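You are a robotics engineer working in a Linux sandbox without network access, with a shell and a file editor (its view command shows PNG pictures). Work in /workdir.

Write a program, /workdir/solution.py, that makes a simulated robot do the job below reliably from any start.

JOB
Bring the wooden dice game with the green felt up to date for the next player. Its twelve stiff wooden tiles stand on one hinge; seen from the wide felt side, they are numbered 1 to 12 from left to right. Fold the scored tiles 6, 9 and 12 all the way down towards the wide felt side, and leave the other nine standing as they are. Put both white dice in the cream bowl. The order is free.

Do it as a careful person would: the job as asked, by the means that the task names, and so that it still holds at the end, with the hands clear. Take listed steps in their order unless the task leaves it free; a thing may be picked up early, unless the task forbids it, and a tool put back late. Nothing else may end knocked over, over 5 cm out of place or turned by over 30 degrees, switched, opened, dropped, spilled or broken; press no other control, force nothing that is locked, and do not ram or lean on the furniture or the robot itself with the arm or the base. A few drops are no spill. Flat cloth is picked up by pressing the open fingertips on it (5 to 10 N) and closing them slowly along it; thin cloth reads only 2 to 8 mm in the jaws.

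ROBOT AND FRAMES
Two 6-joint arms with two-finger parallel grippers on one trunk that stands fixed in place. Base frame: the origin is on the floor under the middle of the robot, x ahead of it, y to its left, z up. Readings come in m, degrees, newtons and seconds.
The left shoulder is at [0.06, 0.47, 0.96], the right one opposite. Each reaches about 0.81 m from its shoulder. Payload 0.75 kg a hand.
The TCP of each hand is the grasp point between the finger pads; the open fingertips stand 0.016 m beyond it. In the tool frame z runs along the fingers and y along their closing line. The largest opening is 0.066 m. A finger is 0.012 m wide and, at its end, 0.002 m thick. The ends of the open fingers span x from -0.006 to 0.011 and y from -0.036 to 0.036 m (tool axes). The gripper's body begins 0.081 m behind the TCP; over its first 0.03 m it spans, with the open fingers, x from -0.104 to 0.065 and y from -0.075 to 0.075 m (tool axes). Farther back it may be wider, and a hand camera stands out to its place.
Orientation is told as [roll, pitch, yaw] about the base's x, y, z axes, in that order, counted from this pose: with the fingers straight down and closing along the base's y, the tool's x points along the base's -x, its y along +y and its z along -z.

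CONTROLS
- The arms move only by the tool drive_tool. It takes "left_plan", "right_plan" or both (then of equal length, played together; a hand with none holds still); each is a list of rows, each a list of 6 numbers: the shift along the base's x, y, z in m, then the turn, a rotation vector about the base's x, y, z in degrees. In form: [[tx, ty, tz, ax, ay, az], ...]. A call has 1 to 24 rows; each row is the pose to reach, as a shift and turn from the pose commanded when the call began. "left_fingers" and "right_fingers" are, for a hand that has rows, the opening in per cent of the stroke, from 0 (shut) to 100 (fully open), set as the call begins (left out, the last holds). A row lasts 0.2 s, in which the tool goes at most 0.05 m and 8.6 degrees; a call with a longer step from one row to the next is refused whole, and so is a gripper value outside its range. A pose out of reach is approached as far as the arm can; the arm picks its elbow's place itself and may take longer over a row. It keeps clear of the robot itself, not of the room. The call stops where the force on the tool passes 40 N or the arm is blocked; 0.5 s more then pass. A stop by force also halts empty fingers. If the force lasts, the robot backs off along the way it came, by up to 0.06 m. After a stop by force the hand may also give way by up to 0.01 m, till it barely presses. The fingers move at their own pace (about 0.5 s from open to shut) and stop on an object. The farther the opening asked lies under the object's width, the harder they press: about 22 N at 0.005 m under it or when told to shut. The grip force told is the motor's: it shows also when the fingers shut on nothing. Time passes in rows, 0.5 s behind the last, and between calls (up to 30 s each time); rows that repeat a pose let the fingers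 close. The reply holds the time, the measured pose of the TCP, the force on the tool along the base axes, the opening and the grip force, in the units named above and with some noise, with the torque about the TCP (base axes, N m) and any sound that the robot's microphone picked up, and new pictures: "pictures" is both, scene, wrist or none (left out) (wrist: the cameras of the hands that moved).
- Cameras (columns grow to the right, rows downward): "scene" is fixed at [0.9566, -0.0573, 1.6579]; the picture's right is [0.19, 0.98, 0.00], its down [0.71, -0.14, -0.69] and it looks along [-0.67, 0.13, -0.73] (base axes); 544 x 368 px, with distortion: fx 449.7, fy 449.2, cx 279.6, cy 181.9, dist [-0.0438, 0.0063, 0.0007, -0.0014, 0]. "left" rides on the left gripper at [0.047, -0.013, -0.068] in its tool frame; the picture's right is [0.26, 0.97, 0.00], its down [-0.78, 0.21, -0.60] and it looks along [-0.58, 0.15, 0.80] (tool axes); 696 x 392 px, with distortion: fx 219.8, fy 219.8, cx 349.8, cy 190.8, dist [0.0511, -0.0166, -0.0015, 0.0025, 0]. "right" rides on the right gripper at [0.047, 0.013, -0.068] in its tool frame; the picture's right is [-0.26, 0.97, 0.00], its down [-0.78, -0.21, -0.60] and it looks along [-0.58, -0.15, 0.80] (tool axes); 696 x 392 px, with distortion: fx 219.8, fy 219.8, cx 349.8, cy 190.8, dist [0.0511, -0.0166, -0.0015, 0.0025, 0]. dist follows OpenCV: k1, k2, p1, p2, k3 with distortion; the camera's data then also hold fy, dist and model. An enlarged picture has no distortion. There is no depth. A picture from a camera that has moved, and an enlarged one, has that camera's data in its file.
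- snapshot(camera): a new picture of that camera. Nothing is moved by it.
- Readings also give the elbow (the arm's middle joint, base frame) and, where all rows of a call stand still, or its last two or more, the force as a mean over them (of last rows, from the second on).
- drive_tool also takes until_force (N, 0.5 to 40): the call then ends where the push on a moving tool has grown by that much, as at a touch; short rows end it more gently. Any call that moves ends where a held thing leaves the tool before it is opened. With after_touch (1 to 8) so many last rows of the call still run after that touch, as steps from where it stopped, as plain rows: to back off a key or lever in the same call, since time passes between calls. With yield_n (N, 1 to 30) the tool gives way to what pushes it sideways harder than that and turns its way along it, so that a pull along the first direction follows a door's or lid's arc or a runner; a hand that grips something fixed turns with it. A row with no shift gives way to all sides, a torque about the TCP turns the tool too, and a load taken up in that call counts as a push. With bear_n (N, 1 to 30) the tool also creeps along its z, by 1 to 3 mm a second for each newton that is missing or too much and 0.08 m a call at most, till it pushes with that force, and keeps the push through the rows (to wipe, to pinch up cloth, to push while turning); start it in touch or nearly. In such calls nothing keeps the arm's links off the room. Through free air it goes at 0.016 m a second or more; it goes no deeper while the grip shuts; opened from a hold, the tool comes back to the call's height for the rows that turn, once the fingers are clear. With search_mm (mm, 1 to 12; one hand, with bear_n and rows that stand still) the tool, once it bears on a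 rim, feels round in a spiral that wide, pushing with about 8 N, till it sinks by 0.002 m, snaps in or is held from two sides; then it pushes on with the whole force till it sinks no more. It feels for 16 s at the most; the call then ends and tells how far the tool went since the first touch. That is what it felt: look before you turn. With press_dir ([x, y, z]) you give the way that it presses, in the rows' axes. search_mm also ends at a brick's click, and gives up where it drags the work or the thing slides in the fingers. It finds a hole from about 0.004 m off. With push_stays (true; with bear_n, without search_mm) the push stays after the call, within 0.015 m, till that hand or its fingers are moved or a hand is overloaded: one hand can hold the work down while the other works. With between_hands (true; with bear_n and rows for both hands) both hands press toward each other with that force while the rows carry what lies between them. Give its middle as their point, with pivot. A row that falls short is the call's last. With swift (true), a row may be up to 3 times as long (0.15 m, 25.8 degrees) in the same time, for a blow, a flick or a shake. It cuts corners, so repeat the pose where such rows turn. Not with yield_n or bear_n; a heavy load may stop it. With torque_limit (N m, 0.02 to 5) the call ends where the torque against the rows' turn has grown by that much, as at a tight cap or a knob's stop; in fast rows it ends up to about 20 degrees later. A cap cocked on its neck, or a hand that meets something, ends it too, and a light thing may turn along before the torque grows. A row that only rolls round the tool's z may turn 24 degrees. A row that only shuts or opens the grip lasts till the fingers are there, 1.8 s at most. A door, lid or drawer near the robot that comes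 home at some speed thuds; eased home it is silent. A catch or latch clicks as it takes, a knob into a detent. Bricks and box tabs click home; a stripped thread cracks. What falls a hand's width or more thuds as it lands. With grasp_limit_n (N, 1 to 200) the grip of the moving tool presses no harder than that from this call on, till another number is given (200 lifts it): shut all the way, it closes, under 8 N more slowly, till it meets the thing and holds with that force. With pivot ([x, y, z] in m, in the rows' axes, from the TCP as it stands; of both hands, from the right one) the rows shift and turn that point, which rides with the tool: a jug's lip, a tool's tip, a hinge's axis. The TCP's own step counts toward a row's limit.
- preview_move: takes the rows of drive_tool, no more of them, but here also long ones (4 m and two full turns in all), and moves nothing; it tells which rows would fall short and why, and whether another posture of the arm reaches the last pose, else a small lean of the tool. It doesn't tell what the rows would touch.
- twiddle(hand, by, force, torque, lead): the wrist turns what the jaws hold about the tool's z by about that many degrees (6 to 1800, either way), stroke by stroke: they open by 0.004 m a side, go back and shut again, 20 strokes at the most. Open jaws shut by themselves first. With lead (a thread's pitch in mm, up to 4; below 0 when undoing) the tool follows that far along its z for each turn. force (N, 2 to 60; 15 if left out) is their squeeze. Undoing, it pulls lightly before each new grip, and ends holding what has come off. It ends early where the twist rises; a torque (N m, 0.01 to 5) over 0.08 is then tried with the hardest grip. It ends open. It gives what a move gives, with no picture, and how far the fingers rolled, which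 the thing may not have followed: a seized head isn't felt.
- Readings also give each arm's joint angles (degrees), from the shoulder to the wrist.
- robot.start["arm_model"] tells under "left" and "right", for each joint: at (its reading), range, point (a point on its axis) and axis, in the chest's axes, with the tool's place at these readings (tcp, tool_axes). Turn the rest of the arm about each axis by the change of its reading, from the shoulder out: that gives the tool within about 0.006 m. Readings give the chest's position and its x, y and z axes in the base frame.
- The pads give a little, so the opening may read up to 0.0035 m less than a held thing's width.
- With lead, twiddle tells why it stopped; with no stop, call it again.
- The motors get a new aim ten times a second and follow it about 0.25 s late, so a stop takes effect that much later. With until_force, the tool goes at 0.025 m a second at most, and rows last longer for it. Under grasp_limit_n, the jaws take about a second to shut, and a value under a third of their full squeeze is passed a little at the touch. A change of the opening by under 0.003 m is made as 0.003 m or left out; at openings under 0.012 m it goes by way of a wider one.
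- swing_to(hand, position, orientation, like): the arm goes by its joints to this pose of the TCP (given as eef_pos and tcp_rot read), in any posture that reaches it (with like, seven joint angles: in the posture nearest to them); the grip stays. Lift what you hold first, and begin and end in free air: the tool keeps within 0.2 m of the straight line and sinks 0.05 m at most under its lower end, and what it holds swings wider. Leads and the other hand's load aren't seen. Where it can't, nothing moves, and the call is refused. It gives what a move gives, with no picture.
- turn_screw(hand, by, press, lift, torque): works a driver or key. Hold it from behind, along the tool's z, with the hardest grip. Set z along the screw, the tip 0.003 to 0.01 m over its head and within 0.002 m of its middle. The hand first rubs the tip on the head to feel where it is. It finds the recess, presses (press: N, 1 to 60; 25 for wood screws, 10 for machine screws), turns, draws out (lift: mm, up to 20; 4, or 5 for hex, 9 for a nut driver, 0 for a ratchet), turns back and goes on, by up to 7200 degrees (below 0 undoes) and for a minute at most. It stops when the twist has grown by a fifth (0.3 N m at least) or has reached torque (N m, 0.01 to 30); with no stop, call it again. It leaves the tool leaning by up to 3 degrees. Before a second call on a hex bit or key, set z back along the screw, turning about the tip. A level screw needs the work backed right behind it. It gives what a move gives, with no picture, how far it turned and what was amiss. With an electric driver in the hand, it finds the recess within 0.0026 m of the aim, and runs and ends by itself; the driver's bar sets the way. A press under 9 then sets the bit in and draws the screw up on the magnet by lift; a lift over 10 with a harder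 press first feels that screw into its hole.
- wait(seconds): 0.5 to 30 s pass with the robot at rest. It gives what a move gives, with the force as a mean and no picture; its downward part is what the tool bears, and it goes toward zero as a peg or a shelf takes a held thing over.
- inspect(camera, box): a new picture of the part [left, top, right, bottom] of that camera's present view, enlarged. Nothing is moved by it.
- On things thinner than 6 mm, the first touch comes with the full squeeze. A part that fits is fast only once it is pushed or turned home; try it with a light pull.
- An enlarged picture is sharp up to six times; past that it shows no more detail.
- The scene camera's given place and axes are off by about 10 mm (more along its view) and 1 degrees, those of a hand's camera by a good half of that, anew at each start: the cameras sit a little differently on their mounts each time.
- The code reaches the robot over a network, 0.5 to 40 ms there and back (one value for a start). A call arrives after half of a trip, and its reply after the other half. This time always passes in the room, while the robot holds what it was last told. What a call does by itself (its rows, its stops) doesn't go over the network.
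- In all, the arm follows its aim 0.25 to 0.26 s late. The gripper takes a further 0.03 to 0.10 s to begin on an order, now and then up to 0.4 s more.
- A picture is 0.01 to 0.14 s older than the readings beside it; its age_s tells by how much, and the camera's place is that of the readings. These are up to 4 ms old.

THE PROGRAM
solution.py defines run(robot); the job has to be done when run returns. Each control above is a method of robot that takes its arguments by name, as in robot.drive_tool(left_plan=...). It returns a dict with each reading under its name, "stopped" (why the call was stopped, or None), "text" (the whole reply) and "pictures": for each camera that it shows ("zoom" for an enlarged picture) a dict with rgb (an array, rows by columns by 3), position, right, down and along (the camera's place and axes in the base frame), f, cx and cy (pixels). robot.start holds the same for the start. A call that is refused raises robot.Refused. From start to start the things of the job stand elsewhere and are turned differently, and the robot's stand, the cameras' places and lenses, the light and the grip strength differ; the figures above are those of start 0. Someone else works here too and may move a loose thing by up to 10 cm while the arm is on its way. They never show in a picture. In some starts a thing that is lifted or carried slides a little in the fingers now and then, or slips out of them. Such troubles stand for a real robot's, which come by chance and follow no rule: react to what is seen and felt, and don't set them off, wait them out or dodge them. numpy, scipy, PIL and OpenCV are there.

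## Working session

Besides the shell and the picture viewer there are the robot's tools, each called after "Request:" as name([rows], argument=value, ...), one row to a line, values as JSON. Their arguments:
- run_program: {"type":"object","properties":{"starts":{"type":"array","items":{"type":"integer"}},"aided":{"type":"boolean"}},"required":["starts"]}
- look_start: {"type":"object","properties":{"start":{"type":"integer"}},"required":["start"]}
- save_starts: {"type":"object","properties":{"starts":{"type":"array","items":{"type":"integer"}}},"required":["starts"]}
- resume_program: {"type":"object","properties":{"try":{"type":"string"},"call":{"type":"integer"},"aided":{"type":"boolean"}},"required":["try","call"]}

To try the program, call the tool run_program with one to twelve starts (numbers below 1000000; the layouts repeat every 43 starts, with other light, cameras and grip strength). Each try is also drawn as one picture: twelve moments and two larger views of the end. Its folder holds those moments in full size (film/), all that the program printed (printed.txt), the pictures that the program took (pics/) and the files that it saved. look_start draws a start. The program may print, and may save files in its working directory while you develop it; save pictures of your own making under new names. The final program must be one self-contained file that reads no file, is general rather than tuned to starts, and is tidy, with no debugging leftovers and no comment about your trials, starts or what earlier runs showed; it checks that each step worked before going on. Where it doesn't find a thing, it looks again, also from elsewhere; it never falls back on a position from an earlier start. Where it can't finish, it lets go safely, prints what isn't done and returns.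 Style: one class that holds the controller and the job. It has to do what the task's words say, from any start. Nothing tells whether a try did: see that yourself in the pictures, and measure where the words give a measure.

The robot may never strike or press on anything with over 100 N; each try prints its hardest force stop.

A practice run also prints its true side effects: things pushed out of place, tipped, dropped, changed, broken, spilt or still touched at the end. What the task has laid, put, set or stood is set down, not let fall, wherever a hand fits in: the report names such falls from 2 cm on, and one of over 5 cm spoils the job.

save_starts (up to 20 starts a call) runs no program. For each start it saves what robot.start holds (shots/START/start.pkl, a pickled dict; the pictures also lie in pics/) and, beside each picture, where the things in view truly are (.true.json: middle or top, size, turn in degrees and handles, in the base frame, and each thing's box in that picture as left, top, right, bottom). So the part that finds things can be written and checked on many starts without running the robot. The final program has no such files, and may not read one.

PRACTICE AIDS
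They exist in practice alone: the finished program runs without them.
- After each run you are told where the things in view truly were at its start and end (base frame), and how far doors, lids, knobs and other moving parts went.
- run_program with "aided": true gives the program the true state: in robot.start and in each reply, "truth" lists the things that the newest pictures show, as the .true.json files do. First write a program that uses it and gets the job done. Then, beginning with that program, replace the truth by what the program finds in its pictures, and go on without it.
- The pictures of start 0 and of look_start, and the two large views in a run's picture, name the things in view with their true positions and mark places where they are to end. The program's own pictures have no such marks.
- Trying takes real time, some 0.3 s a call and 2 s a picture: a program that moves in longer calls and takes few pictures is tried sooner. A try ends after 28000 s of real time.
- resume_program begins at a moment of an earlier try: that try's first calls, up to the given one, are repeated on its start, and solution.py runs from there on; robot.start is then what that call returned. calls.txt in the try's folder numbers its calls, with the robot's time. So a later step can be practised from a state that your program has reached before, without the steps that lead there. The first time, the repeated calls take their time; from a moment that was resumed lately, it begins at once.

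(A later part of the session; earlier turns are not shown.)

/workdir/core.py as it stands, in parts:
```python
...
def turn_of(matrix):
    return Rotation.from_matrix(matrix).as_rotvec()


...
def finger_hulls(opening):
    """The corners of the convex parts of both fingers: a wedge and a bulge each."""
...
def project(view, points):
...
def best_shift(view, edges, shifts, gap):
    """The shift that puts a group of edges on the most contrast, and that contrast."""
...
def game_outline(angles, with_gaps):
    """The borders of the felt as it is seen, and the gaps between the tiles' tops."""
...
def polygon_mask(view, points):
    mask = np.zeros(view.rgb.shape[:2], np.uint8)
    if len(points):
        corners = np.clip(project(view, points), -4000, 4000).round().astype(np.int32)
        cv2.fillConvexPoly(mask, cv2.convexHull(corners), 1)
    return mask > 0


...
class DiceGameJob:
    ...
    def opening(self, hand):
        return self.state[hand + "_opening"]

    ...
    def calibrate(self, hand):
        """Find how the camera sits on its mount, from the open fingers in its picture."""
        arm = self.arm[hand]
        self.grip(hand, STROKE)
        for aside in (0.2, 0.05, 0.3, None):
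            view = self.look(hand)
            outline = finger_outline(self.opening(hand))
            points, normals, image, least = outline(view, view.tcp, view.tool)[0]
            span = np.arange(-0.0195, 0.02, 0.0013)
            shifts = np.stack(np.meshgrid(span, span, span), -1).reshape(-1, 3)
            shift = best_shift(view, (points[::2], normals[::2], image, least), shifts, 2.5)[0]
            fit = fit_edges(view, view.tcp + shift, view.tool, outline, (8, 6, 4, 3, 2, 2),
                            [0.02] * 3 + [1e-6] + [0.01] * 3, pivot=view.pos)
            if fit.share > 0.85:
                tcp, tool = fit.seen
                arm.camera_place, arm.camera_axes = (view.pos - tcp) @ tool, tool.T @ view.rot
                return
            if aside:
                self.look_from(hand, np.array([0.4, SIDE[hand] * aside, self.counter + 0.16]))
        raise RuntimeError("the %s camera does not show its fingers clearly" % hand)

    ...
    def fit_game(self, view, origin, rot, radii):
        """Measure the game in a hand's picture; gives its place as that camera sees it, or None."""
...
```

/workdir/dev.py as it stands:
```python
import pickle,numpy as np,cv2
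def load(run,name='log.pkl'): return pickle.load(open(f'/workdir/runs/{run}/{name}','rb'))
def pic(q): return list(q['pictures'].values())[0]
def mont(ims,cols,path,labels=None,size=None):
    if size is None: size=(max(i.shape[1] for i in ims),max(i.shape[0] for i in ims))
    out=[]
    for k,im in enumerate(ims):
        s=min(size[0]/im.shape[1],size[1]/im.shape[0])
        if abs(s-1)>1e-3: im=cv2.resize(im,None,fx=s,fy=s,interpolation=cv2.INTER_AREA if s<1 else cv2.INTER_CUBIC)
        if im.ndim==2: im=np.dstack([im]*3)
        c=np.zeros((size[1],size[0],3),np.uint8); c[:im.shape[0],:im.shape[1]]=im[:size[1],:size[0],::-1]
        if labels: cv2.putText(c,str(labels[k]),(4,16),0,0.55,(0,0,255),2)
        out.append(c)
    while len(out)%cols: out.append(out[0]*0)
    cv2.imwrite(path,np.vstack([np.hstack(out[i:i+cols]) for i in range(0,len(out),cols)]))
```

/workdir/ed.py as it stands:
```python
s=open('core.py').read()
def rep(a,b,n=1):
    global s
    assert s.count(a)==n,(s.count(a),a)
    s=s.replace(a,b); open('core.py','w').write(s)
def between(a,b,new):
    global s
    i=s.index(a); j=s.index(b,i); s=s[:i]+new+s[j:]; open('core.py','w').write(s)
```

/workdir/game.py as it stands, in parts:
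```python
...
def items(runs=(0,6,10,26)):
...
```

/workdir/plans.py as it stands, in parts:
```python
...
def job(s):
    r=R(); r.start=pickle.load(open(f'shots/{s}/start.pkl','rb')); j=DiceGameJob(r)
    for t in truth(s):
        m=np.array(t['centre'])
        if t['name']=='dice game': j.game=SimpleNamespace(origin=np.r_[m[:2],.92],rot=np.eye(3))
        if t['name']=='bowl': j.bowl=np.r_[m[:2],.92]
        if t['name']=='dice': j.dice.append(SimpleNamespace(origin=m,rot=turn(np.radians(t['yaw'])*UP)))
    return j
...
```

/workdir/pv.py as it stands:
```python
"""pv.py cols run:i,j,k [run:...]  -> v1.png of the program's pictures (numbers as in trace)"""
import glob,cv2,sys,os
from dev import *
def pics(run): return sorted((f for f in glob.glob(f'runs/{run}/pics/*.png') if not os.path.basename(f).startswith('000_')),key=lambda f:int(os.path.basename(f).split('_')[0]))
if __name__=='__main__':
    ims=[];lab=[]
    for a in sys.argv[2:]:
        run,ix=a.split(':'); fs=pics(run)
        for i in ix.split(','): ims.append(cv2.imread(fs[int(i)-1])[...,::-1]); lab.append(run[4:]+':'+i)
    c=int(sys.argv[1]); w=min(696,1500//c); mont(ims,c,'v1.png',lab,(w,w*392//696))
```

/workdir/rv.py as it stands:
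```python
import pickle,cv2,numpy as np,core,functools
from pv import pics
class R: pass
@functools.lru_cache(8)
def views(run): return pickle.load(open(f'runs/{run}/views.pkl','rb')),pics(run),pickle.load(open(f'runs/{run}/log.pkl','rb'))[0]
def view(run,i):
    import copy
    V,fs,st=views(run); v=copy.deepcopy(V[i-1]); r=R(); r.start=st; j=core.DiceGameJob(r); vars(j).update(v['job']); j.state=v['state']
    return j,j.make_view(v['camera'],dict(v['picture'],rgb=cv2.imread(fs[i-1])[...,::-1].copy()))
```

View /workdir/runs/012_start25/film.png

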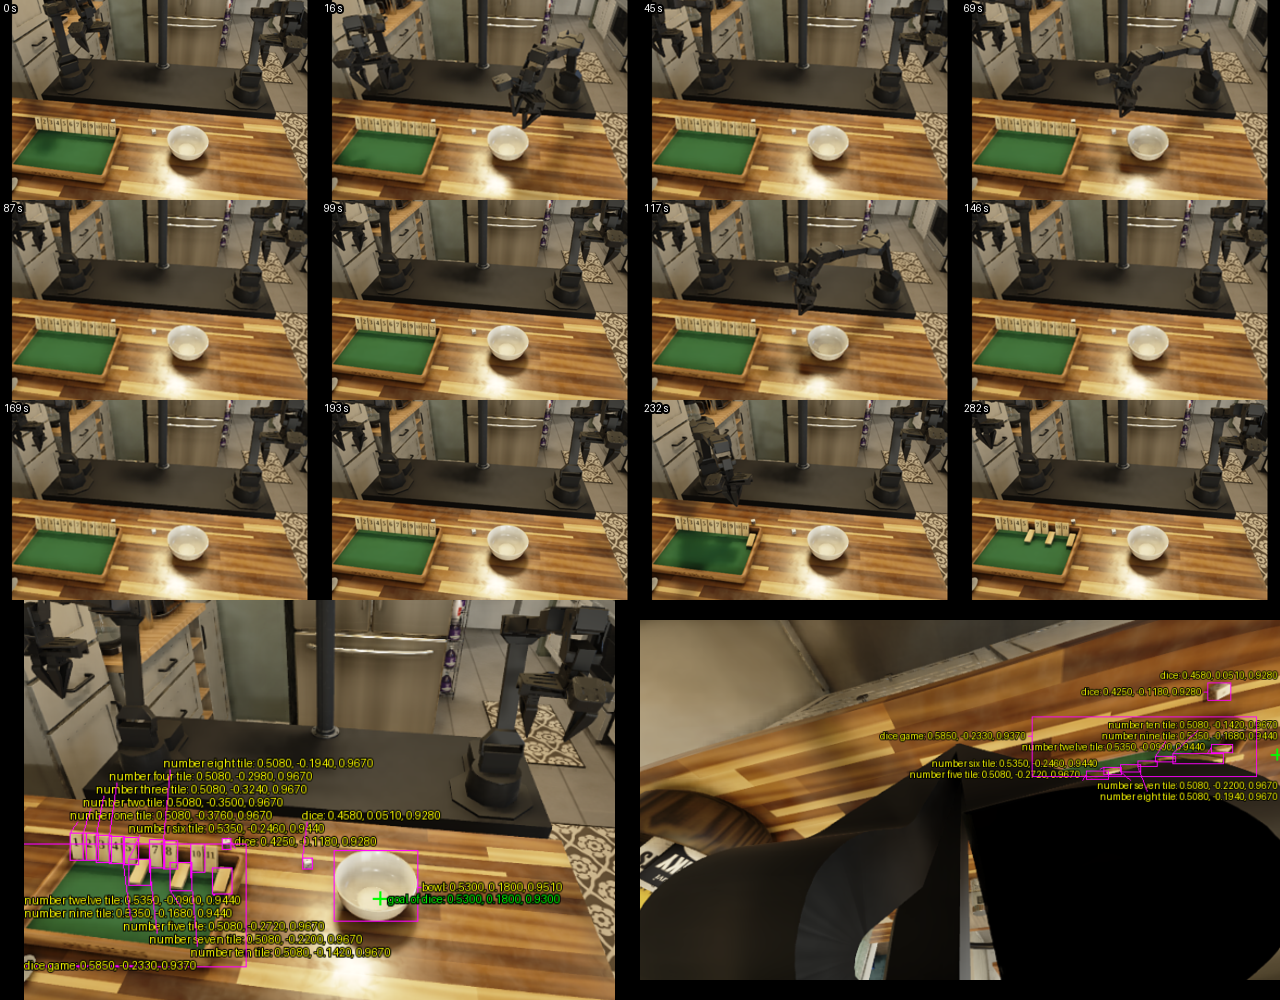

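```bash
cd /workdir && grep -v "steer" runs/012_start25/trace.txt | sed -n 91,125p | cut -c1-190; python3 pv.py 3 012_start25:6,7,8,16,21,22
```

```text
44/20     die_ou fit([0.4562, 0.0371, 0.9259] yaw 19 skew [-0.0, 0.0, 0.0] n 61 sh 0.85)
44/20 fit_die scene [0.454, 0.036, 0.9257] True
44/20 cheapest plan(left cost 1.3 gap 12.4 tilt 16 head -71 end [0.4566, 0.0359, 0.9216])
44/20 cheapest plan(right cost 5.5 gap 8.7 tilt 32 head 19 end [0.4584, 0.0379, 0.9221])
44/20 >> pick left fit([0.4562, 0.0371, 0.9259] yaw 19 skew [-0.0, 0.0, 0.0] n 61 sh 0.85)
44/20 cheapest plan(left cost 1.3 gap 12.4 tilt 16 head -71 end [0.4566, 0.0359, 0.9216])
46/20 move left [0.446, 0.066, 1.0327] err [-0.1, -1.4, 5.0] F [-8.0, 7.0, -6.0]
46/20 grip left 0.066 0.066
48/22     die_ou fit([0.5546, 0.1187, 0.9273] yaw 76 skew [1.1, -0.5, 0.0] n 12 sh 0.17)
48/22 fit_die left [0.546, 0.12, 0.9257] False
48/22 fit_die left [0.4562, 0.0371, 0.9259] False
48/22 !! pick RuntimeError('the die is not where it was seen')
48/22 cheapest plan(left cost 0.9 gap 11.4 tilt 8 head -31 end [0.5218, 0.1881, 0.9367])
48/22 cheapest plan(right cost 2836.1 gap -7.4 tilt 44 head 54 end [0.5087, 0.1507, 0.9559])
48/22 >> find_dice [0.5315, 0.1822, 0.9212]
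48/22 >> park left
49/22 move left [0.3001, 0.4699, 1.1513] err [1.5, 0.8, 7.2] F [2.0, -1.0, -9.0]
49/22 >> park right
49/22 move right [0.3001, -0.4701, 1.1525] err [1.3, 0.2, 4.2] F [-2.0, -1.0, -0.0]
51/24     die_ou fit([0.4561, 0.0371, 0.9259] yaw 19 skew [-0.0, 0.0, 0.0] n 61 sh 0.85)
51/24 fit_die scene [0.454, 0.036, 0.9257] True
51/24 cheapest plan(left cost 1.3 gap 12.4 tilt 16 head -71 end [0.4565, 0.0359, 0.9216])
51/24 cheapest plan(right cost 5.5 gap 8.7 tilt 32 head 19 end [0.4584, 0.0379, 0.9221])
51/24 >> pick left fit([0.4561, 0.0371, 0.9259] yaw 19 skew [-0.0, 0.0, 0.0] n 61 sh 0.85)
51/24 cheapest plan(left cost 1.3 gap 12.4 tilt 16 head -71 end [0.4565, 0.0359, 0.9216])
53/24 move left [0.4461, 0.0661, 1.0327] err [0.8, -1.3, -1.1] F [-1.0, -1.0, -8.0]
53/24 grip left 0.066 0.066
55/26     die_ou fit([0.5565, 0.1185, 0.9275] yaw 77 skew [1.2, -0.6, 0.0] n 13 sh 0.18)
55/26 fit_die left [0.55, 0.12, 0.9257] False
55/26 fit_die left [0.4561, 0.0371, 0.9259] False
55/26 !! pick RuntimeError('the die is not where it was seen')
55/26 cheapest plan(left cost 0.9 gap 11.4 tilt 8 head -31 end [0.5218, 0.1881, 0.9367])
55/26 cheapest plan(right cost 2836.1 gap -7.4 tilt 44 head 54 end [0.5087, 0.1507, 0.9559])
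55/26 >> find_dice [0.5315, 0.1822, 0.9212]
55/26 >> park left
```

View /workdir/v1.png

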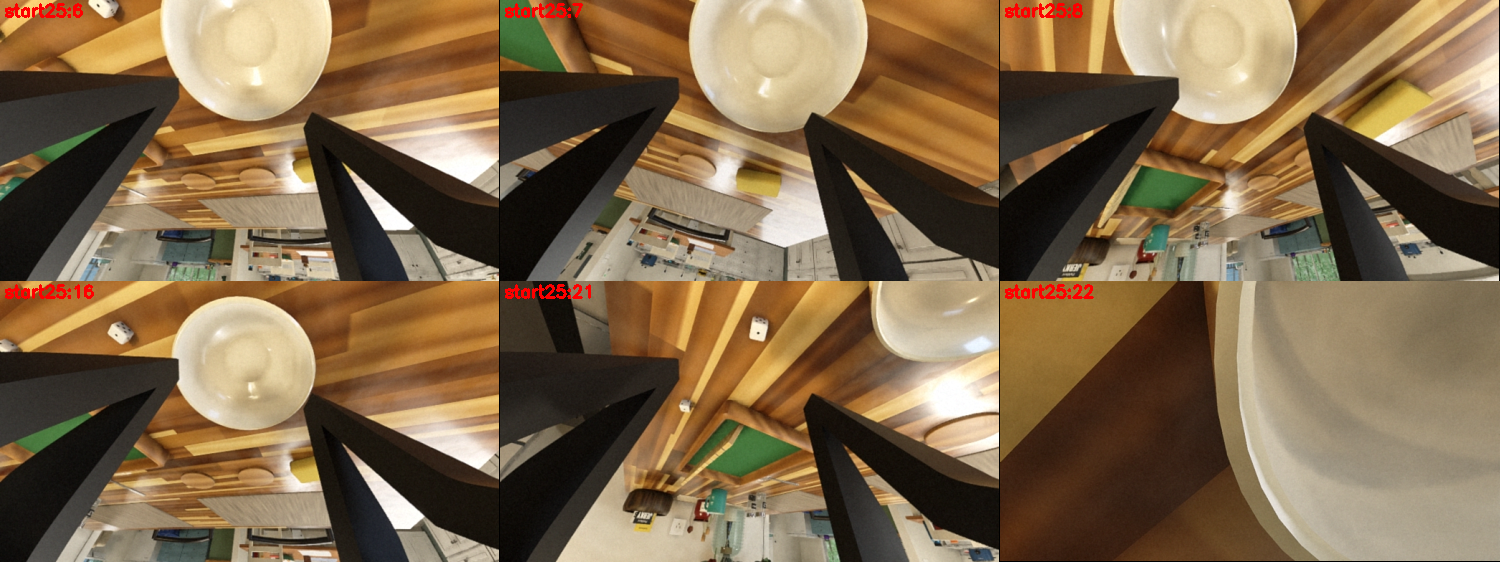

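```bash
cd /workdir && cat > om.py <<'EOF'
import sys,rv,cv2,numpy as np
from core import *
from dev import mont
ims=[];lab=[]
for a in sys.argv[1:]:
    run,i=a.split(':'); j,v=rv.view(run,int(i)); im=v.rgb.copy(); im[v.hidden]=im[v.hidden]*.6+np.array([0,100,100])
    ims.append(im); lab.append(a[4:]); 
    print(a,j.arm[v.camera].camera_place.round(4),[round(float(((v.tcp+h@v.tool.T-v.pos)@v.rot[:,2]).min()),4) for h in finger_hulls(j.opening(v.camera))])
mont(ims,3,'v1.png',lab,(500,279))
EOF
python3 om.py 012_start25:6 012_start25:21 012_start25:4 012_start20:4 012_start3:4 012_start18:6
```

```text
012_start25:6 [ 0.038  -0.0068 -0.0576] [0.0206, -0.0007, 0.0338, 0.0138]
012_start25:21 [ 0.038  -0.0068 -0.0576] [0.0206, -0.0007, 0.0338, 0.0138]
012_start25:4 [ 0.0395  0.0093 -0.061 ] [0.0377, 0.0179, 0.0246, 0.0034]
012_start20:4 [ 0.0424  0.0072 -0.065 ] [0.0424, 0.0226, 0.0289, 0.0076]
012_start3:4 [ 0.0439  0.0069 -0.0656] [0.0438, 0.0238, 0.0301, 0.0088]
012_start18:6 [ 0.0566  0.0229 -0.0777] [0.0631, 0.0432, 0.0498, 0.0286]
```

View /workdir/v1.png

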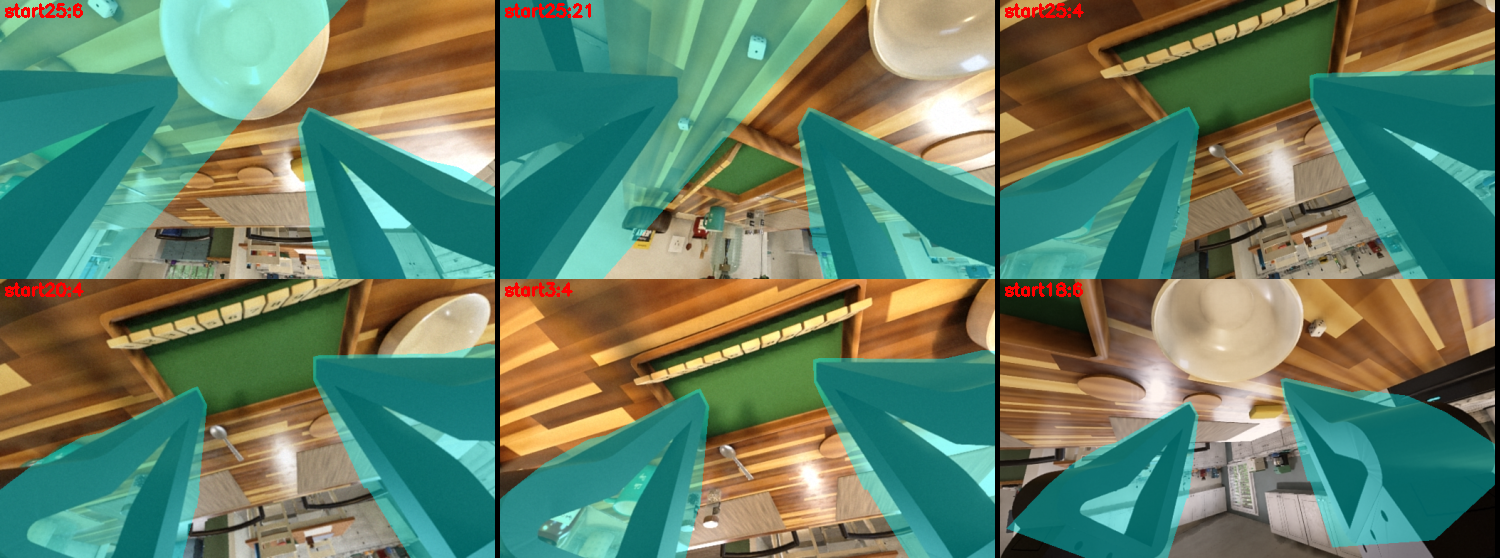

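```bash
cd /workdir && cat > /tmp/e.py <<'EOF'
from ed import *
rep('''        corners = np.clip(project(view, points), -4000, 4000).round().astype(np.int32)
        cv2.fillConvexPoly(mask, cv2.convexHull(corners), 1)
''','''        corners = project(view, points)
        corners /= np.maximum(np.linalg.norm(corners, axis=1, keepdims=True) / 10000, 1)
        cv2.fillConvexPoly(mask, cv2.convexHull(corners.round().astype(np.int32)), 1)
''')
rep('''            shifts = np.stack(np.meshgrid(span, span, span), -1).reshape(-1, 3)
            shift = best_shift(view, (points[::2]''','''            shifts = np.stack(np.meshgrid(span, span, 1.7 * span), -1).reshape(-1, 3) @ view.rot.T
            shift = best_shift(view, (points[::2]''')
EOF
PYTHONPATH=. python3 /tmp/e.py; grep -v "steer" runs/012_start20/trace.txt | grep -B22 -A12 '!!' | cut -c1-170; grep -v "steer" runs/012_start25/trace.txt | grep -B8 -A1 'fit_game False' | cut -c1-170
```

```text
109/42     game_o fit([0.584, -0.2243, 0.9312] yaw 178 skew [-1.4, 0.2, -0.0] n 37 sh 0.43)
109/42     game_o fit([0.5858, -0.2292, 0.9231] yaw 178 skew [-0.3, -0.2, 0.0] n 31 sh 0.97)
109/42     game_o fit([0.584, -0.225, 0.9304] yaw 178 skew [-1.1, 0.2, -0.0] n 37 sh 0.43)
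109/42     game_o fit([0.5853, -0.2436, 0.9228] yaw 178 skew [-0.1, -0.2, 0.0] n 19 sh 0.56)
109/42     game_o fit([0.5857, -0.2437, 0.9225] yaw 178 skew [-0.0, 0.0, 0.0] n 19 sh 0.21)
109/42 fit_game False [0.5785, -0.2314, 0.9223] 178 bias [0.8, 3.2, 0.0]
109/42 >> find_game
110/43 grip right 0.066 0.066
110/43 >> park left
111/43 move left [0.3, 0.4701, 1.1501] err [-0.8, -0.2, 13.9] F [7.0, -2.0, 3.0]
112/43 move right [0.494, -0.238, 1.1223] err [2.5, 0.0, 5.2] F [-1.0, -2.0, -9.0]
113/44     game_o fit([0.6102, -0.2355, 0.9287] yaw 178 skew [0.9, 6.4, -0.0] n 137 sh 0.90)
113/44     game_o fit([0.5914, -0.2297, 0.9199] yaw 178 skew [-0.7, 1.6, -0.0] n 101 sh 0.52)
113/44     game_o fit([0.6102, -0.2338, 0.9288] yaw 178 skew [0.6, 6.5, -0.0] n 136 sh 0.89)
113/44     game_o fit([0.5913, -0.2308, 0.9199] yaw 178 skew [-0.4, 1.6, -0.0] n 101 sh 0.52)
113/44     game_o fit([0.6096, -0.2371, 0.9284] yaw 178 skew [1.2, 6.2, -0.0] n 138 sh 0.93)
113/44     game_o fit([0.5921, -0.2287, 0.9202] yaw 178 skew [-1.0, 1.8, -0.0] n 102 sh 0.52)
113/44 fit_game False [0.5785, -0.2314, 0.9223] 178 bias [0.8, 3.2, 0.0]
114/44 move right [0.462, -0.234, 1.1623] err [-0.3, 0.5, 3.3] F [-0.0, -0.0, -9.0]
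115/45     game_o fit([0.5571, -0.2325, 0.9212] yaw -2 skew [0.2, -0.5, -0.0] n 249 sh 0.96)
115/45     game_o fit([0.5619, -0.2307, 0.9247] yaw -2 skew [-0.2, 0.8, -0.0] n 288 sh 0.87)
115/45 fit_game True [0.5597, -0.2315, 0.9238] -2.409 bias [0.7, 3.0, 0.0]
115/45 !! view_tile RuntimeError('the game was not where it had been seen')
115/45 >> view_tile 12
117/45 move right [0.4822, -0.1242, 1.0618] err [1.3, -0.5, -1.3] F [-15.0, -12.0, -10.0]
118/46     game_o fit([0.5535, -0.2276, 0.9224] yaw -2 skew [0.1, -0.9, 0.0] n 235 sh 1.00)
118/46     game_o fit([0.5557, -0.2278, 0.9243] yaw -2 skew [0.1, 0.2, 0.0] n 287 sh 0.98)
118/46 fit_game True [0.5536, -0.228, 0.9234] -1.621 bias [0.5, 3.7, -0.0]
118/46 read_tiles {6:0 7:0 8:0 9:0 10:0 11:0 12:0}
118/46 >> view_tile 5
119/46 move right [0.4716, -0.2257, 1.0614] err [-0.4, -0.3, 4.9] F [4.0, 3.0, -4.0]
120/47     game_o fit([0.5576, -0.231, 0.921] yaw -2 skew [-0.6, -0.4, -0.0] n 292 sh 0.98)
120/47     game_o fit([0.5594, -0.232, 0.9233] yaw -2 skew [-0.2, 0.6, -0.0] n 260 sh 0.87)
120/47 fit_game True [0.5585, -0.2305, 0.9227] -1.655 bias [1.3, 3.4, 0.0]
120/47 read_tiles {3:0 4:0 5:0 6:0 7:0 8:0 9:0 10:0 11:0}
147/71 >> view_tile 12
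148/71 move right [0.4918, -0.1422, 1.0636] err [-1.7, -1.4, 2.0] F [3.0, 4.0, -6.0]
149/72     game_o fit([0.5877, -0.241, 0.9247] yaw -1 skew [-0.1, -0.7, -0.0] n 19 sh 0.14)
149/72     game_o fit([0.5838, -0.2448, 0.9297] yaw -3 skew [1.0, 0.3, -0.0] n 26 sh 0.13)
149/72     game_o fit([0.587, -0.2421, 0.9255] yaw -1 skew [0.2, -0.7, -0.0] n 20 sh 0.14)
149/72     game_o fit([0.584, -0.2443, 0.9292] yaw -2 skew [0.8, 0.2, -0.0] n 25 sh 0.13)
149/72     game_o fit([0.5885, -0.2398, 0.9239] yaw -1 skew [-0.4, -0.6, -0.0] n 20 sh 0.15)
149/72     game_o fit([0.5837, -0.2455, 0.93] yaw -2 skew [1.3, 0.1, -0.0] n 25 sh 0.13)
149/72 fit_game False [0.5891, -0.2345, 0.9256] -0.3116 bias [5.1, 2.4, -0.1]
149/72 >> find_game
--
170/77 move right [0.5429, -0.1727, 1.0341] err [-0.2, -1.3, -1.3] F [0.0, 0.0, -9.0]
171/77 move right [0.5066, -0.2101, 1.0571] err [-1.5, 1.1, -2.5] F [21.0, 14.0, 10.0]
172/78     game_o fit([0.568, -0.2359, 0.9266] yaw -0 skew [-0.4, -1.2, -0.0] n 60 sh 0.35)
172/78     game_o fit([0.5702, -0.236, 0.9279] yaw -0 skew [-0.1, -0.3, -0.0] n 63 sh 0.29)
172/78     game_o fit([0.5679, -0.2379, 0.927] yaw -0 skew [0.1, -1.3, -0.0] n 61 sh 0.35)
172/78     game_o fit([0.57, -0.2371, 0.9281] yaw -0 skew [-0.1, -0.4, -0.0] n 63 sh 0.29)
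172/78     game_o fit([0.5871, -0.2121, 0.9206] yaw 1 skew [0.7, -0.5, 0.0] n 11 sh 0.07)
172/78     game_o fit([0.5901, -0.2091, 0.9192] yaw 2 skew [0.0, -0.0, 0.0] n 15 sh 0.07)
172/78 fit_game False [0.5889, -0.2352, 0.9191] 0.6423 bias [5.8, 1.3, -0.1]
172/78 >> find_game
```

```bash
cd /workdir && grep -v "steer" runs/012_start20/trace.txt | grep -B9 -A0 -m3 'fit_game' | cut -c1-170; python3 om.py 012_start20:4 012_start20:42 012_start20:44 012_start25:72 012_start25:78 012_start25:79
```

```text
2/2 >> find_game
3/3 grip right 0.066 0.066
5/3 move right [0.492, -0.24, 1.12] err [-0.6, -0.1, 1.0] F [-0.0, -1.0, -8.0]
6/4     game_o fit([0.6122, -0.2354, 0.9285] yaw 178 skew [-0.2, 4.0, -0.0] n 146 sh 0.93)
6/4     game_o fit([0.5999, -0.2338, 0.9228] yaw 178 skew [-0.6, 0.7, -0.0] n 114 sh 0.56)
6/4     game_o fit([0.6122, -0.2346, 0.9286] yaw 178 skew [-0.4, 4.0, -0.0] n 145 sh 0.92)
6/4     game_o fit([0.5998, -0.2343, 0.9227] yaw 178 skew [-0.4, 0.7, -0.0] n 114 sh 0.56)
6/4     game_o fit([0.6121, -0.2364, 0.9284] yaw 178 skew [0.0, 4.0, -0.0] n 145 sh 0.94)
6/4     game_o fit([0.6, -0.2332, 0.9228] yaw 178 skew [-0.8, 0.7, -0.0] n 114 sh 0.56)
6/4 fit_game False None None bias [0.0, 0.0, 0.0]
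7/4 move right [0.476, -0.236, 1.16] err [-0.1, 0.5, 1.2] F [-2.0, -2.0, -9.0]
8/5     game_o fit([0.6157, -0.2383, 0.9317] yaw 178 skew [0.6, 4.0, -0.0] n 164 sh 0.90)
8/5     game_o fit([0.6022, -0.2332, 0.9257] yaw 178 skew [-0.7, 1.0, -0.0] n 124 sh 0.55)
8/5     game_o fit([0.6158, -0.2369, 0.9317] yaw 178 skew [0.3, 4.0, -0.0] n 163 sh 0.90)
8/5     game_o fit([0.6021, -0.2339, 0.9256] yaw 178 skew [-0.5, 1.0, -0.0] n 124 sh 0.55)
8/5     game_o fit([0.6156, -0.2397, 0.9316] yaw 178 skew [0.8, 3.9, -0.0] n 166 sh 0.91)
8/5     game_o fit([0.6023, -0.2322, 0.9258] yaw 178 skew [-1.0, 1.0, -0.0] n 124 sh 0.55)
8/5 fit_game False None None bias [0.0, 0.0, 0.0]
--
17/7 grip right 0.066 0.066
18/8 grip right 0.066 0.066
20/8 move right [0.5378, -0.2504, 1.12] err [1.9, 0.4, -2.8] F [9.0, 4.0, 9.0]
21/9     game_o fit([0.5818, -0.2308, 0.9231] yaw 178 skew [-0.8, -2.3, -0.0] n 107 sh 0.95)
21/9     game_o fit([0.5862, -0.2343, 0.9237] yaw 178 skew [0.1, -0.9, 0.0] n 110 sh 0.71)
21/9     game_o fit([0.582, -0.2299, 0.9234] yaw 178 skew [-1.0, -2.2, -0.0] n 107 sh 0.96)
21/9     game_o fit([0.586, -0.2348, 0.9236] yaw 178 skew [0.2, -1.0, 0.0] n 110 sh 0.72)
21/9     game_o fit([0.5816, -0.2317, 0.9229] yaw 178 skew [-0.7, -2.4, -0.0] n 107 sh 0.96)
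21/9     game_o fit([0.5864, -0.2338, 0.9237] yaw 178 skew [-0.1, -0.9, 0.0] n 110 sh 0.71)
21/9 fit_game True [0.5785, -0.2314, 0.9223] 178 bias [0.8, 3.2, 0.0]
012_start20:4 [ 0.0424  0.0072 -0.065 ] [0.0424, 0.0226, 0.0289, 0.0076]
012_start20:42 [ 0.0424  0.0072 -0.065 ] [0.0424, 0.0226, 0.0289, 0.0076]
012_start20:44 [ 0.0424  0.0072 -0.065 ] [0.0424, 0.0226, 0.0289, 0.0076]
012_start25:72 [ 0.0395  0.0093 -0.061 ] [0.0328, 0.0129, 0.0295, 0.0083]
012_start25:78 [ 0.0395  0.0093 -0.061 ] [0.0328, 0.0129, 0.0295, 0.0083]Traceback (most recent call last):
  File "/workdir/om.py", line 8, in <module>
    print(a,j.arm[v.camera].camera_place.round(4),[round(float(((v.tcp+h@v.tool.T-v.pos)@v.rot[:,2]).min()),4) for h in finger_hulls(j.opening(v.camera))])
            ~~~~~^^^^^^^^^^
KeyError: 'scene'
```

View /workdir/v1.png

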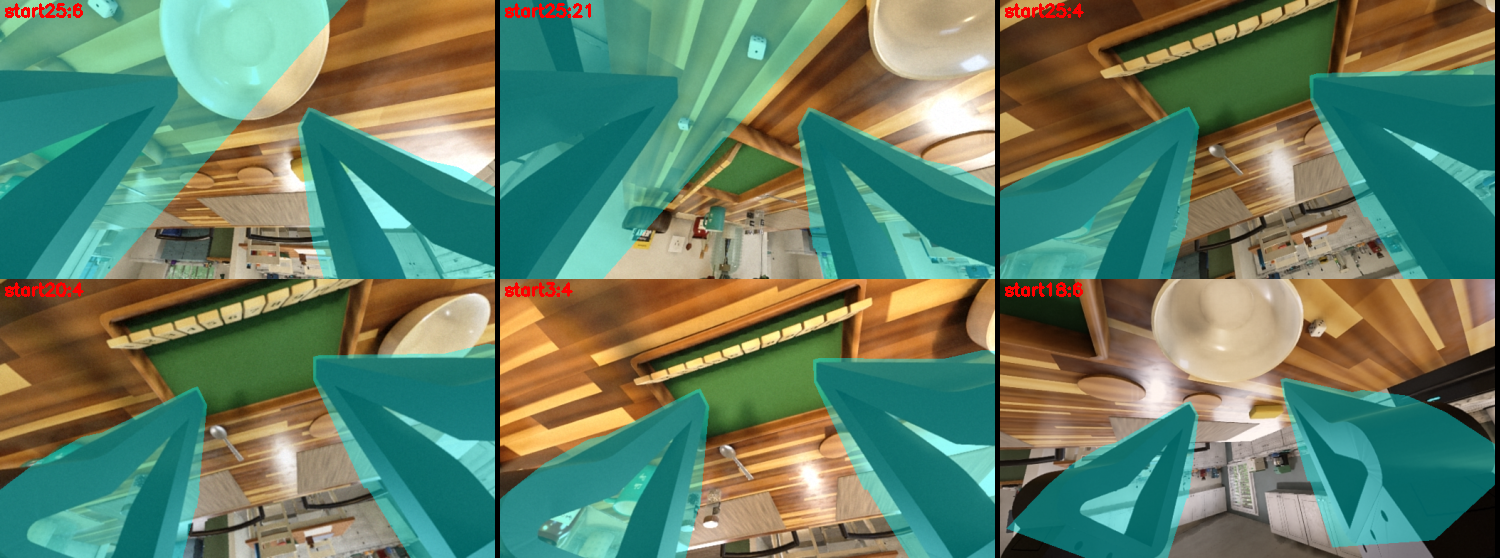

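```bash
cd /workdir && cat > og.py <<'EOF'
"""og.py run:i ... overlay of the job's believed game (red) and the true one (blue)"""
import sys,rv,cv2,numpy as np
from core import *
from dev import mont
from plans import job
ims=[];lab=[]
for a in sys.argv[1:]:
    run,i=a.split(':'); j,v=rv.view(run,int(i)); im=v.rgb.copy(); im[v.hidden]=im[v.hidden]*.6+np.array([0,60,60])
    g=job(int(run.split('start')[1])%43).game
    for gm,col in ((j.game,(255,0,0)),(g,(0,0,255))):
        if gm is None: continue
        for grp in game_outline(j.angles,True)(v,gm.origin,gm.rot):
            for p in project(v,grp[0]).round().astype(int): cv2.circle(im,tuple(p),1,col,-1)
    ims.append(im); lab.append(a[4:]); print(a,{n:x for n,x in j.angles.items() if x},np.degrees(turn_of(v.bias)).round(1))
mont(ims,2,'v1.png',lab,(696,392))
EOF
python3 og.py 012_start20:4 012_start20:44 012_start25:72 012_start25:78;  grep -v "steer" runs/012_start25/trace.txt | grep 'fit_game\|>> [vp][iu]\|>> find_g' | cut -c1-170
```

```text
012_start20:4 {} [0. 0. 0.]
012_start20:44 {} [0.8 3.2 0. ]
012_start25:72 {12: 120.0} [ 5.1  2.4 -0.1]
012_start25:78 {9: 120.0, 12: np.float64(117.5)} [ 5.8  1.3 -0.1]
2/2 >> find_game
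6/4 fit_game True [0.5885, -0.2364, 0.9177] -0.5271 bias [5.7, 0.0, 0.0]
44/20 >> pick left fit([0.4562, 0.0371, 0.9259] yaw 19 skew [-0.0, 0.0, 0.0] n 61 sh 0.85)
51/24 >> pick left fit([0.4561, 0.0371, 0.9259] yaw 19 skew [-0.0, 0.0, 0.0] n 61 sh 0.85)
58/28 >> pick left fit([0.4561, 0.0371, 0.9259] yaw 19 skew [-0.0, 0.0, 0.0] n 60 sh 0.83)
65/32 >> pick left fit([0.4561, 0.0371, 0.9259] yaw 19 skew [-0.0, 0.0, 0.0] n 61 sh 0.85)
72/36 >> pick left fit([0.4561, 0.0371, 0.9259] yaw 19 skew [-0.0, 0.0, 0.0] n 61 sh 0.85)
79/40 >> pick left fit([0.4562, 0.0371, 0.926] yaw 20 skew [-0.0, 0.0, 0.0] n 62 sh 0.86)
86/44 >> pick left fit([0.4561, 0.0371, 0.9259] yaw 19 skew [-0.0, 0.0, 0.0] n 61 sh 0.85)
93/48 >> pick left fit([0.4561, 0.0371, 0.9259] yaw 19 skew [-0.0, 0.0, 0.0] n 60 sh 0.83)
100/52 >> pick left fit([0.4561, 0.0371, 0.9259] yaw 19 skew [-0.0, 0.0, 0.0] n 61 sh 0.85)
107/56 >> pick left fit([0.4561, 0.0371, 0.9259] yaw 20 skew [-0.0, 0.0, 0.0] n 60 sh 0.83)
114/60 >> pick left fit([0.4562, 0.0371, 0.9259] yaw 19 skew [-0.0, 0.0, 0.0] n 60 sh 0.83)
121/64 >> pick left fit([0.4561, 0.0371, 0.9259] yaw 19 skew [-0.0, 0.0, 0.0] n 60 sh 0.83)
125/66 >> view_tile 12
129/67 fit_game True [0.589, -0.2365, 0.9189] -0.06049 bias [5.7, 1.3, -0.1]
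129/67 >> view_tile 5
131/68 fit_game True [0.5884, -0.2377, 0.9207] 0.06751 bias [5.9, 0.5, -0.0]
131/68 >> view_tile 2
133/69 fit_game True [0.586, -0.2373, 0.9219] 0.1431 bias [6.0, -0.3, 0.0]
133/69 >> push_tile 12
136/70 fit_game True [0.588, -0.2355, 0.9244] -0.8018 bias [5.2, 2.2, -0.1]
138/71 fit_game True [0.5891, -0.2345, 0.9256] -0.3116 bias [5.1, 2.4, -0.1]
147/71 >> view_tile 12
149/72 fit_game False [0.5891, -0.2345, 0.9256] -0.3116 bias [5.1, 2.4, -0.1]
149/72 >> find_game
154/74 fit_game True [0.5885, -0.2373, 0.9191] -0.6144 bias [5.7, 0.2, -0.0]
154/74 >> view_tile 12
156/75 fit_game True [0.589, -0.2358, 0.9188] -0.08983 bias [5.6, 1.4, -0.1]
156/75 >> push_tile 9
159/76 fit_game True [0.5893, -0.2359, 0.9198] 0.1649 bias [5.8, 1.0, -0.0]
161/77 fit_game True [0.5889, -0.2352, 0.9191] 0.6423 bias [5.8, 1.3, -0.1]
169/77 >> view_tile 9
172/78 fit_game False [0.5889, -0.2352, 0.9191] 0.6423 bias [5.8, 1.3, -0.1]
172/78 >> find_game
176/80 fit_game True [0.5886, -0.2377, 0.9193] -0.623 bias [5.6, 0.3, -0.0]
176/80 >> view_tile 9
178/81 fit_game True [0.5885, -0.236, 0.9183] 0.2449 bias [5.9, 0.6, -0.0]
178/81 >> push_tile 6
181/82 fit_game True [0.5879, -0.2364, 0.9221] 0.1015 bias [5.9, 0.9, -0.0]
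183/83 fit_game True [0.5877, -0.236, 0.9215] 0.7513 bias [5.9, 0.6, -0.0]
191/83 >> view_tile 6
194/84 fit_game True [0.5871, -0.2366, 0.9239] 0.1361 bias [5.8, 0.7, -0.0]
```

View /workdir/v1.png

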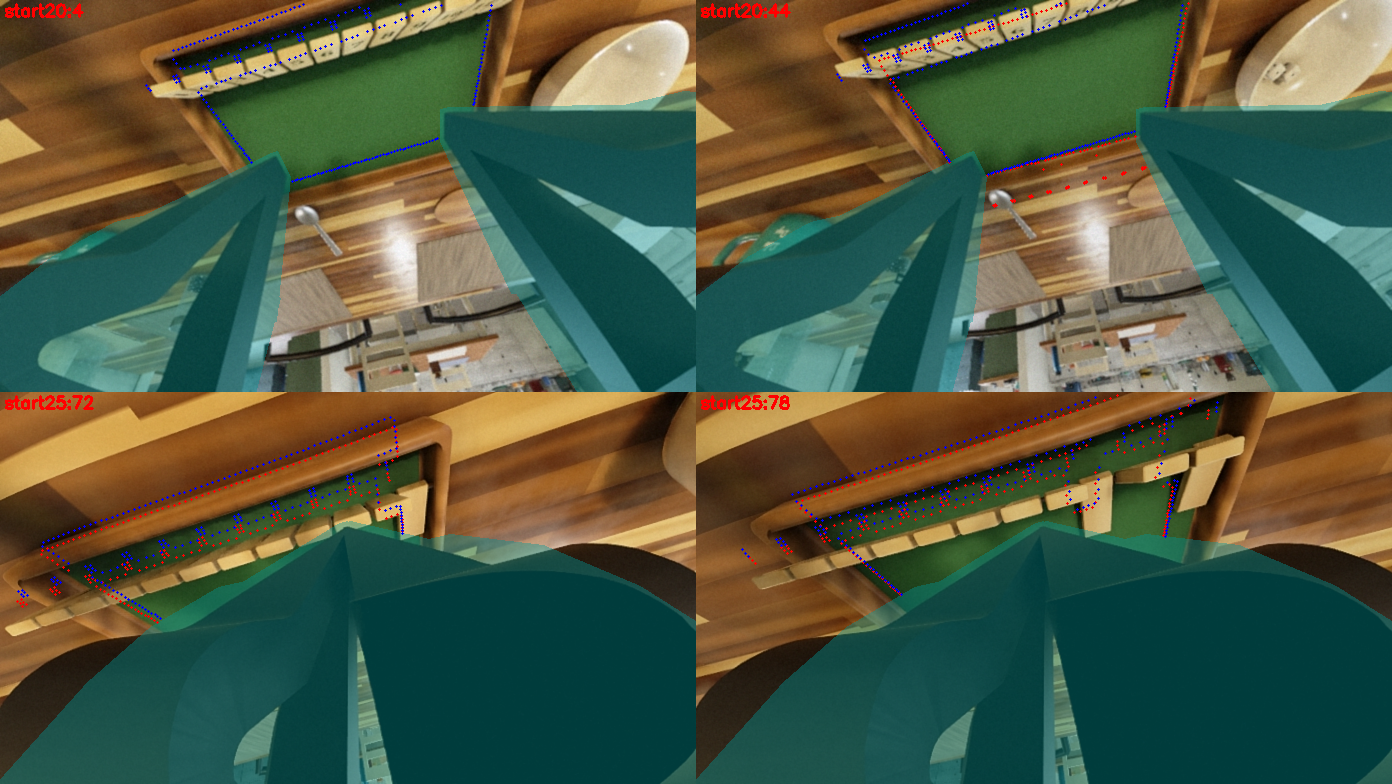

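```bash
cd /workdir && grep -B8 -A1 '^149/72' runs/012_start25/trace.txt | head -14| cut -c1-170; grep -B8 -A1 '^172/78' runs/012_start25/trace.txt | head -12| cut -c1-170; cat > /tmp/t.py <<'EOF'
import rv,numpy as np
from core import *
for i in (67,68,69,70,71,72,74,75,76,77,78,84):
    j,v=rv.view('012_start25',i); g=j.game; V=rv.views('012_start25')[0][i-1]
    span=np.arange(-.03,.031,.003); shifts=np.stack(np.meshgrid(span,span,[0]),-1).reshape(-1,3)
    sh=best_shift(v,game_outline(j.angles,False)(v,g.origin,g.rot)[0],shifts,3)[0]
    s=j.fit_game(v,g.origin+sh,g.rot,(16,10,6))
    print(i,'age',V['picture'].get('age_s'),sh.round(3),s is not None,j.game.origin.round(4),np.degrees(turn_of(j.arm['right'].bias)).round(1),np.round(j.state['right_joint angles']),j.state['t'])
EOF
PYTHONPATH=. python3 /tmp/t.py
```

```text
145/71       steer r [8.0, -1.0, -6.0] miss [0.9, -1.6, -0.2]
145/71 move right [0.5499, -0.0873, 0.9756] err [0.9, -1.6, -0.2] F [-22.0, -21.0, -8.0]
146/71       steer r [-0.0, 0.0, 40.0] miss [-1.7, -2.5, -29.0]
147/71       steer r [1.0, 2.0, 29.0] miss [-1.2, -1.6, 0.8]
147/71 move right [0.5508, -0.0888, 1.0156] err [-1.2, -1.6, 0.8] F [1.0, 0.0, 1.0]
147/71 >> view_tile 12
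148/71       steer r [-54.0, -54.0, 48.0] miss [-1.6, -1.3, 2.0]
148/71 move right [0.4918, -0.1422, 1.0636] err [-1.7, -1.4, 2.0] F [3.0, 4.0, -6.0]
149/72     game_o fit([0.5877, -0.241, 0.9247] yaw -1 skew [-0.1, -0.7, -0.0] n 19 sh 0.14)
149/72     game_o fit([0.5838, -0.2448, 0.9297] yaw -3 skew [1.0, 0.3, -0.0] n 26 sh 0.13)
149/72     game_o fit([0.587, -0.2421, 0.9255] yaw -1 skew [0.2, -0.7, -0.0] n 20 sh 0.14)
149/72     game_o fit([0.584, -0.2443, 0.9292] yaw -2 skew [0.8, 0.2, -0.0] n 25 sh 0.13)
149/72     game_o fit([0.5885, -0.2398, 0.9239] yaw -1 skew [-0.4, -0.6, -0.0] n 20 sh 0.15)
149/72     game_o fit([0.5837, -0.2455, 0.93] yaw -2 skew [1.3, 0.1, -0.0] n 25 sh 0.13)
168/77 move right [0.5481, -0.1687, 0.9691] err [-1.3, -0.7, -0.7] F [-24.0, -15.0, -7.0]
169/77       steer r [-0.0, -0.0, 41.0] miss [4.2, 2.0, 4.4]
169/77 move right [0.5468, -0.1693, 1.0091] err [4.2, 2.0, 4.4] F [-4.0, -2.0, 1.0]
169/77 >> view_tile 9
170/77       steer r [-8.0, -5.0, 21.0] miss [-0.2, -1.3, -1.3]
170/77 move right [0.5429, -0.1727, 1.0341] err [-0.2, -1.3, -1.3] F [0.0, 0.0, -9.0]
171/77       steer r [-36.0, -36.0, 24.0] miss [-1.5, 1.1, -2.5]
171/77 move right [0.5066, -0.2101, 1.0571] err [-1.5, 1.1, -2.5] F [21.0, 14.0, 10.0]
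172/78     game_o fit([0.568, -0.2359, 0.9266] yaw -0 skew [-0.4, -1.2, -0.0] n 60 sh 0.35)
172/78     game_o fit([0.5702, -0.236, 0.9279] yaw -0 skew [-0.1, -0.3, -0.0] n 63 sh 0.29)
172/78     game_o fit([0.5679, -0.2379, 0.927] yaw -0 skew [0.1, -1.3, -0.0] n 61 sh 0.35)
172/78     game_o fit([0.57, -0.2371, 0.9281] yaw -0 skew [-0.1, -0.4, -0.0] n 63 sh 0.29)Traceback (most recent call last):
  File "/tmp/t.py", line 1, in <module>
    import rv,numpy as np
  File "/workdir/rv.py", line 1, in <module>
    import pickle,cv2,numpy as np,core,functools
ModuleNotFoundError: No module named 'cv2'
```

```bash
cd /workdir && echo $PYTHONPATH; cat > py <<'EOF'
#!/bin/bash
OMP_NUM_THREADS=1 PYTHONPATH=/workdir:$PYTHONPATH python3 "$@"
EOF
chmod +x py; ./py /tmp/t.py
```

```text
67 age 0.068 [ 0.003 -0.     0.   ] True [ 0.589  -0.2365  0.9189] [ 5.7  1.3 -0.1] [39. 32.  0. 43. -5. 93. 38.] 209.8
68 age 0.093 [-0.003 -0.003  0.   ] True [ 0.5884 -0.2377  0.9207] [ 5.9  0.5 -0. ] [30. 28.  0. 47. -5. 98. 28.] 211.8
69 age 0.088 [-0.003 -0.     0.   ] True [ 0.586  -0.2373  0.9219] [ 6.  -0.3  0. ] [ 21.  26.   0.  50.  -6. 106.  20.] 213.9
70 age 0.093 [0.006 0.003 0.   ] True [ 0.588  -0.2355  0.9244] [ 5.2  2.2 -0.1] [ 48.  43.   0.  29. -23.  94.  42.] 219.2
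71 age 0.085 [-0. -0.  0.] True [ 0.5891 -0.2345  0.9256] [ 5.1  2.4 -0.1] [ 49.  40.   0.  41. -24.  85.  47.] 220.3
72 age 0.07 [ 0.018 -0.006  0.   ] True [ 0.5976 -0.23    0.9447] [ 3.   4.3 -0.3] [39. 30.  0. 43. -6. 93. 38.] 232.0
74 age 0.072 [-0.009 -0.     0.   ] True [ 0.5885 -0.2373  0.9191] [ 5.7  0.2 -0. ] [ 27.  23.   0.  44.  -6. 101.  24.] 236.8
75 age 0.07 [ 0.003 -0.     0.   ] True [ 0.589  -0.2358  0.9188] [ 5.6  1.4 -0.1] [39. 31.  0. 44. -5. 93. 38.] 239.3
76 age 0.097 [-0.    -0.003  0.   ] True [ 0.5893 -0.2359  0.9198] [ 5.8  1.  -0. ] [37. 31.  0. 47. -8. 90. 35.] 242.6
77 age 0.092 [-0. -0.  0.] True [ 0.5889 -0.2352  0.9191] [ 5.8  1.3 -0.1] [37. 30.  0. 55. -8. 85. 36.] 243.6
78 age 0.078 [ 0.018 -0.009  0.   ] True [ 0.5962 -0.2322  0.94  ] [ 4.1  3.6 -0.2] [33. 27.  0. 51. -6. 93. 30.] 254.8
84 age 0.09 [-0. -0.  0.] True [ 0.5871 -0.2366  0.9239] [ 5.8  0.7 -0. ] [ 25.  25.   0.  51.  -6. 102.  22.] 276.9
```

```bash
cd /workdir && cat > /tmp/t.py <<'EOF'
import rv,numpy as np,pickle
from core import *
st,L=pickle.load(open('runs/012_start25/log.pkl','rb'))
for a,b in ((143,151),(154,157),(167,174)):
  for k in range(a,b):
    n,kw,r=L[k]
    print(k+1,n,r['t'],np.round(r['right_eef_pos'],4),np.round(r['right_tcp_rot'],1),np.round(r['right_joint angles'],1),np.round(r['right_contact_force']),len(kw.get('right_plan',[])),np.round(kw.get('right_plan',[[0]])[-1][:3],3),[np.round(p['position'],4) for c,p in r.get('pictures',{}).items()])
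  print()
EOF
./py /tmp/t.py; python3 pv.py 2 012_start25:72,75,78,81
```

```text
144 drive_tool 227.7 [ 0.5359 -0.0854  0.9967] [ -5.6 -28.2   2.4] [ 46.4  45.6   0.   35.8 -23.6  82.2  45.2] [-22. -22.  -9.] 3 [ 0.013 -0.001 -0.004] []
145 drive_tool 228.6 [ 0.545  -0.0875  0.9904] [ -5.7 -28.1   2.4] [ 45.6  47.8   0.   32.9 -23.3  82.7  44.2] [-22. -21.  -8.] 2 [ 0.008 -0.001 -0.006] []
146 drive_tool 229.8 [ 0.5438 -0.0894  1.0017] [ -7.9 -26.2   3.1] [ 45.6  55.5   0.   15.4 -23.4  94.3  39.4] [10. 12. -2.] 3 [-0.003 -0.002  0.038] []
147 drive_tool 230.5 [ 0.5436 -0.0892  1.0313] [ -5.2 -28.9   1.9] [ 45.6  53.5   0.   14.  -23.5  94.1  39.5] [1. 0. 1.] 2 [-0.001  0.     0.027] []
148 drive_tool 232.0 [ 0.4881 -0.1447  1.0816] [  4.2 -14.2  -0.3] [39.4 30.4  0.  43.  -5.7 93.  38.2] [ 3.  4. -6.] 5 [-0.058 -0.058  0.067] []Traceback (most recent call last):
  File "/tmp/t.py", line 7, in <module>
    print(k+1,n,r['t'],np.round(r['right_eef_pos'],4),np.round(r['right_tcp_rot'],1),np.round(r['right_joint angles'],1),np.round(r['right_contact_force']),len(kw.get('right_plan',[])),np.round(kw.get('right_plan',[[0]])[-1][:3],3),[np.round(p['position'],4) for c,p in r.get('pictures',{}).items()])
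                ~^^^^^
KeyError: 't'
```

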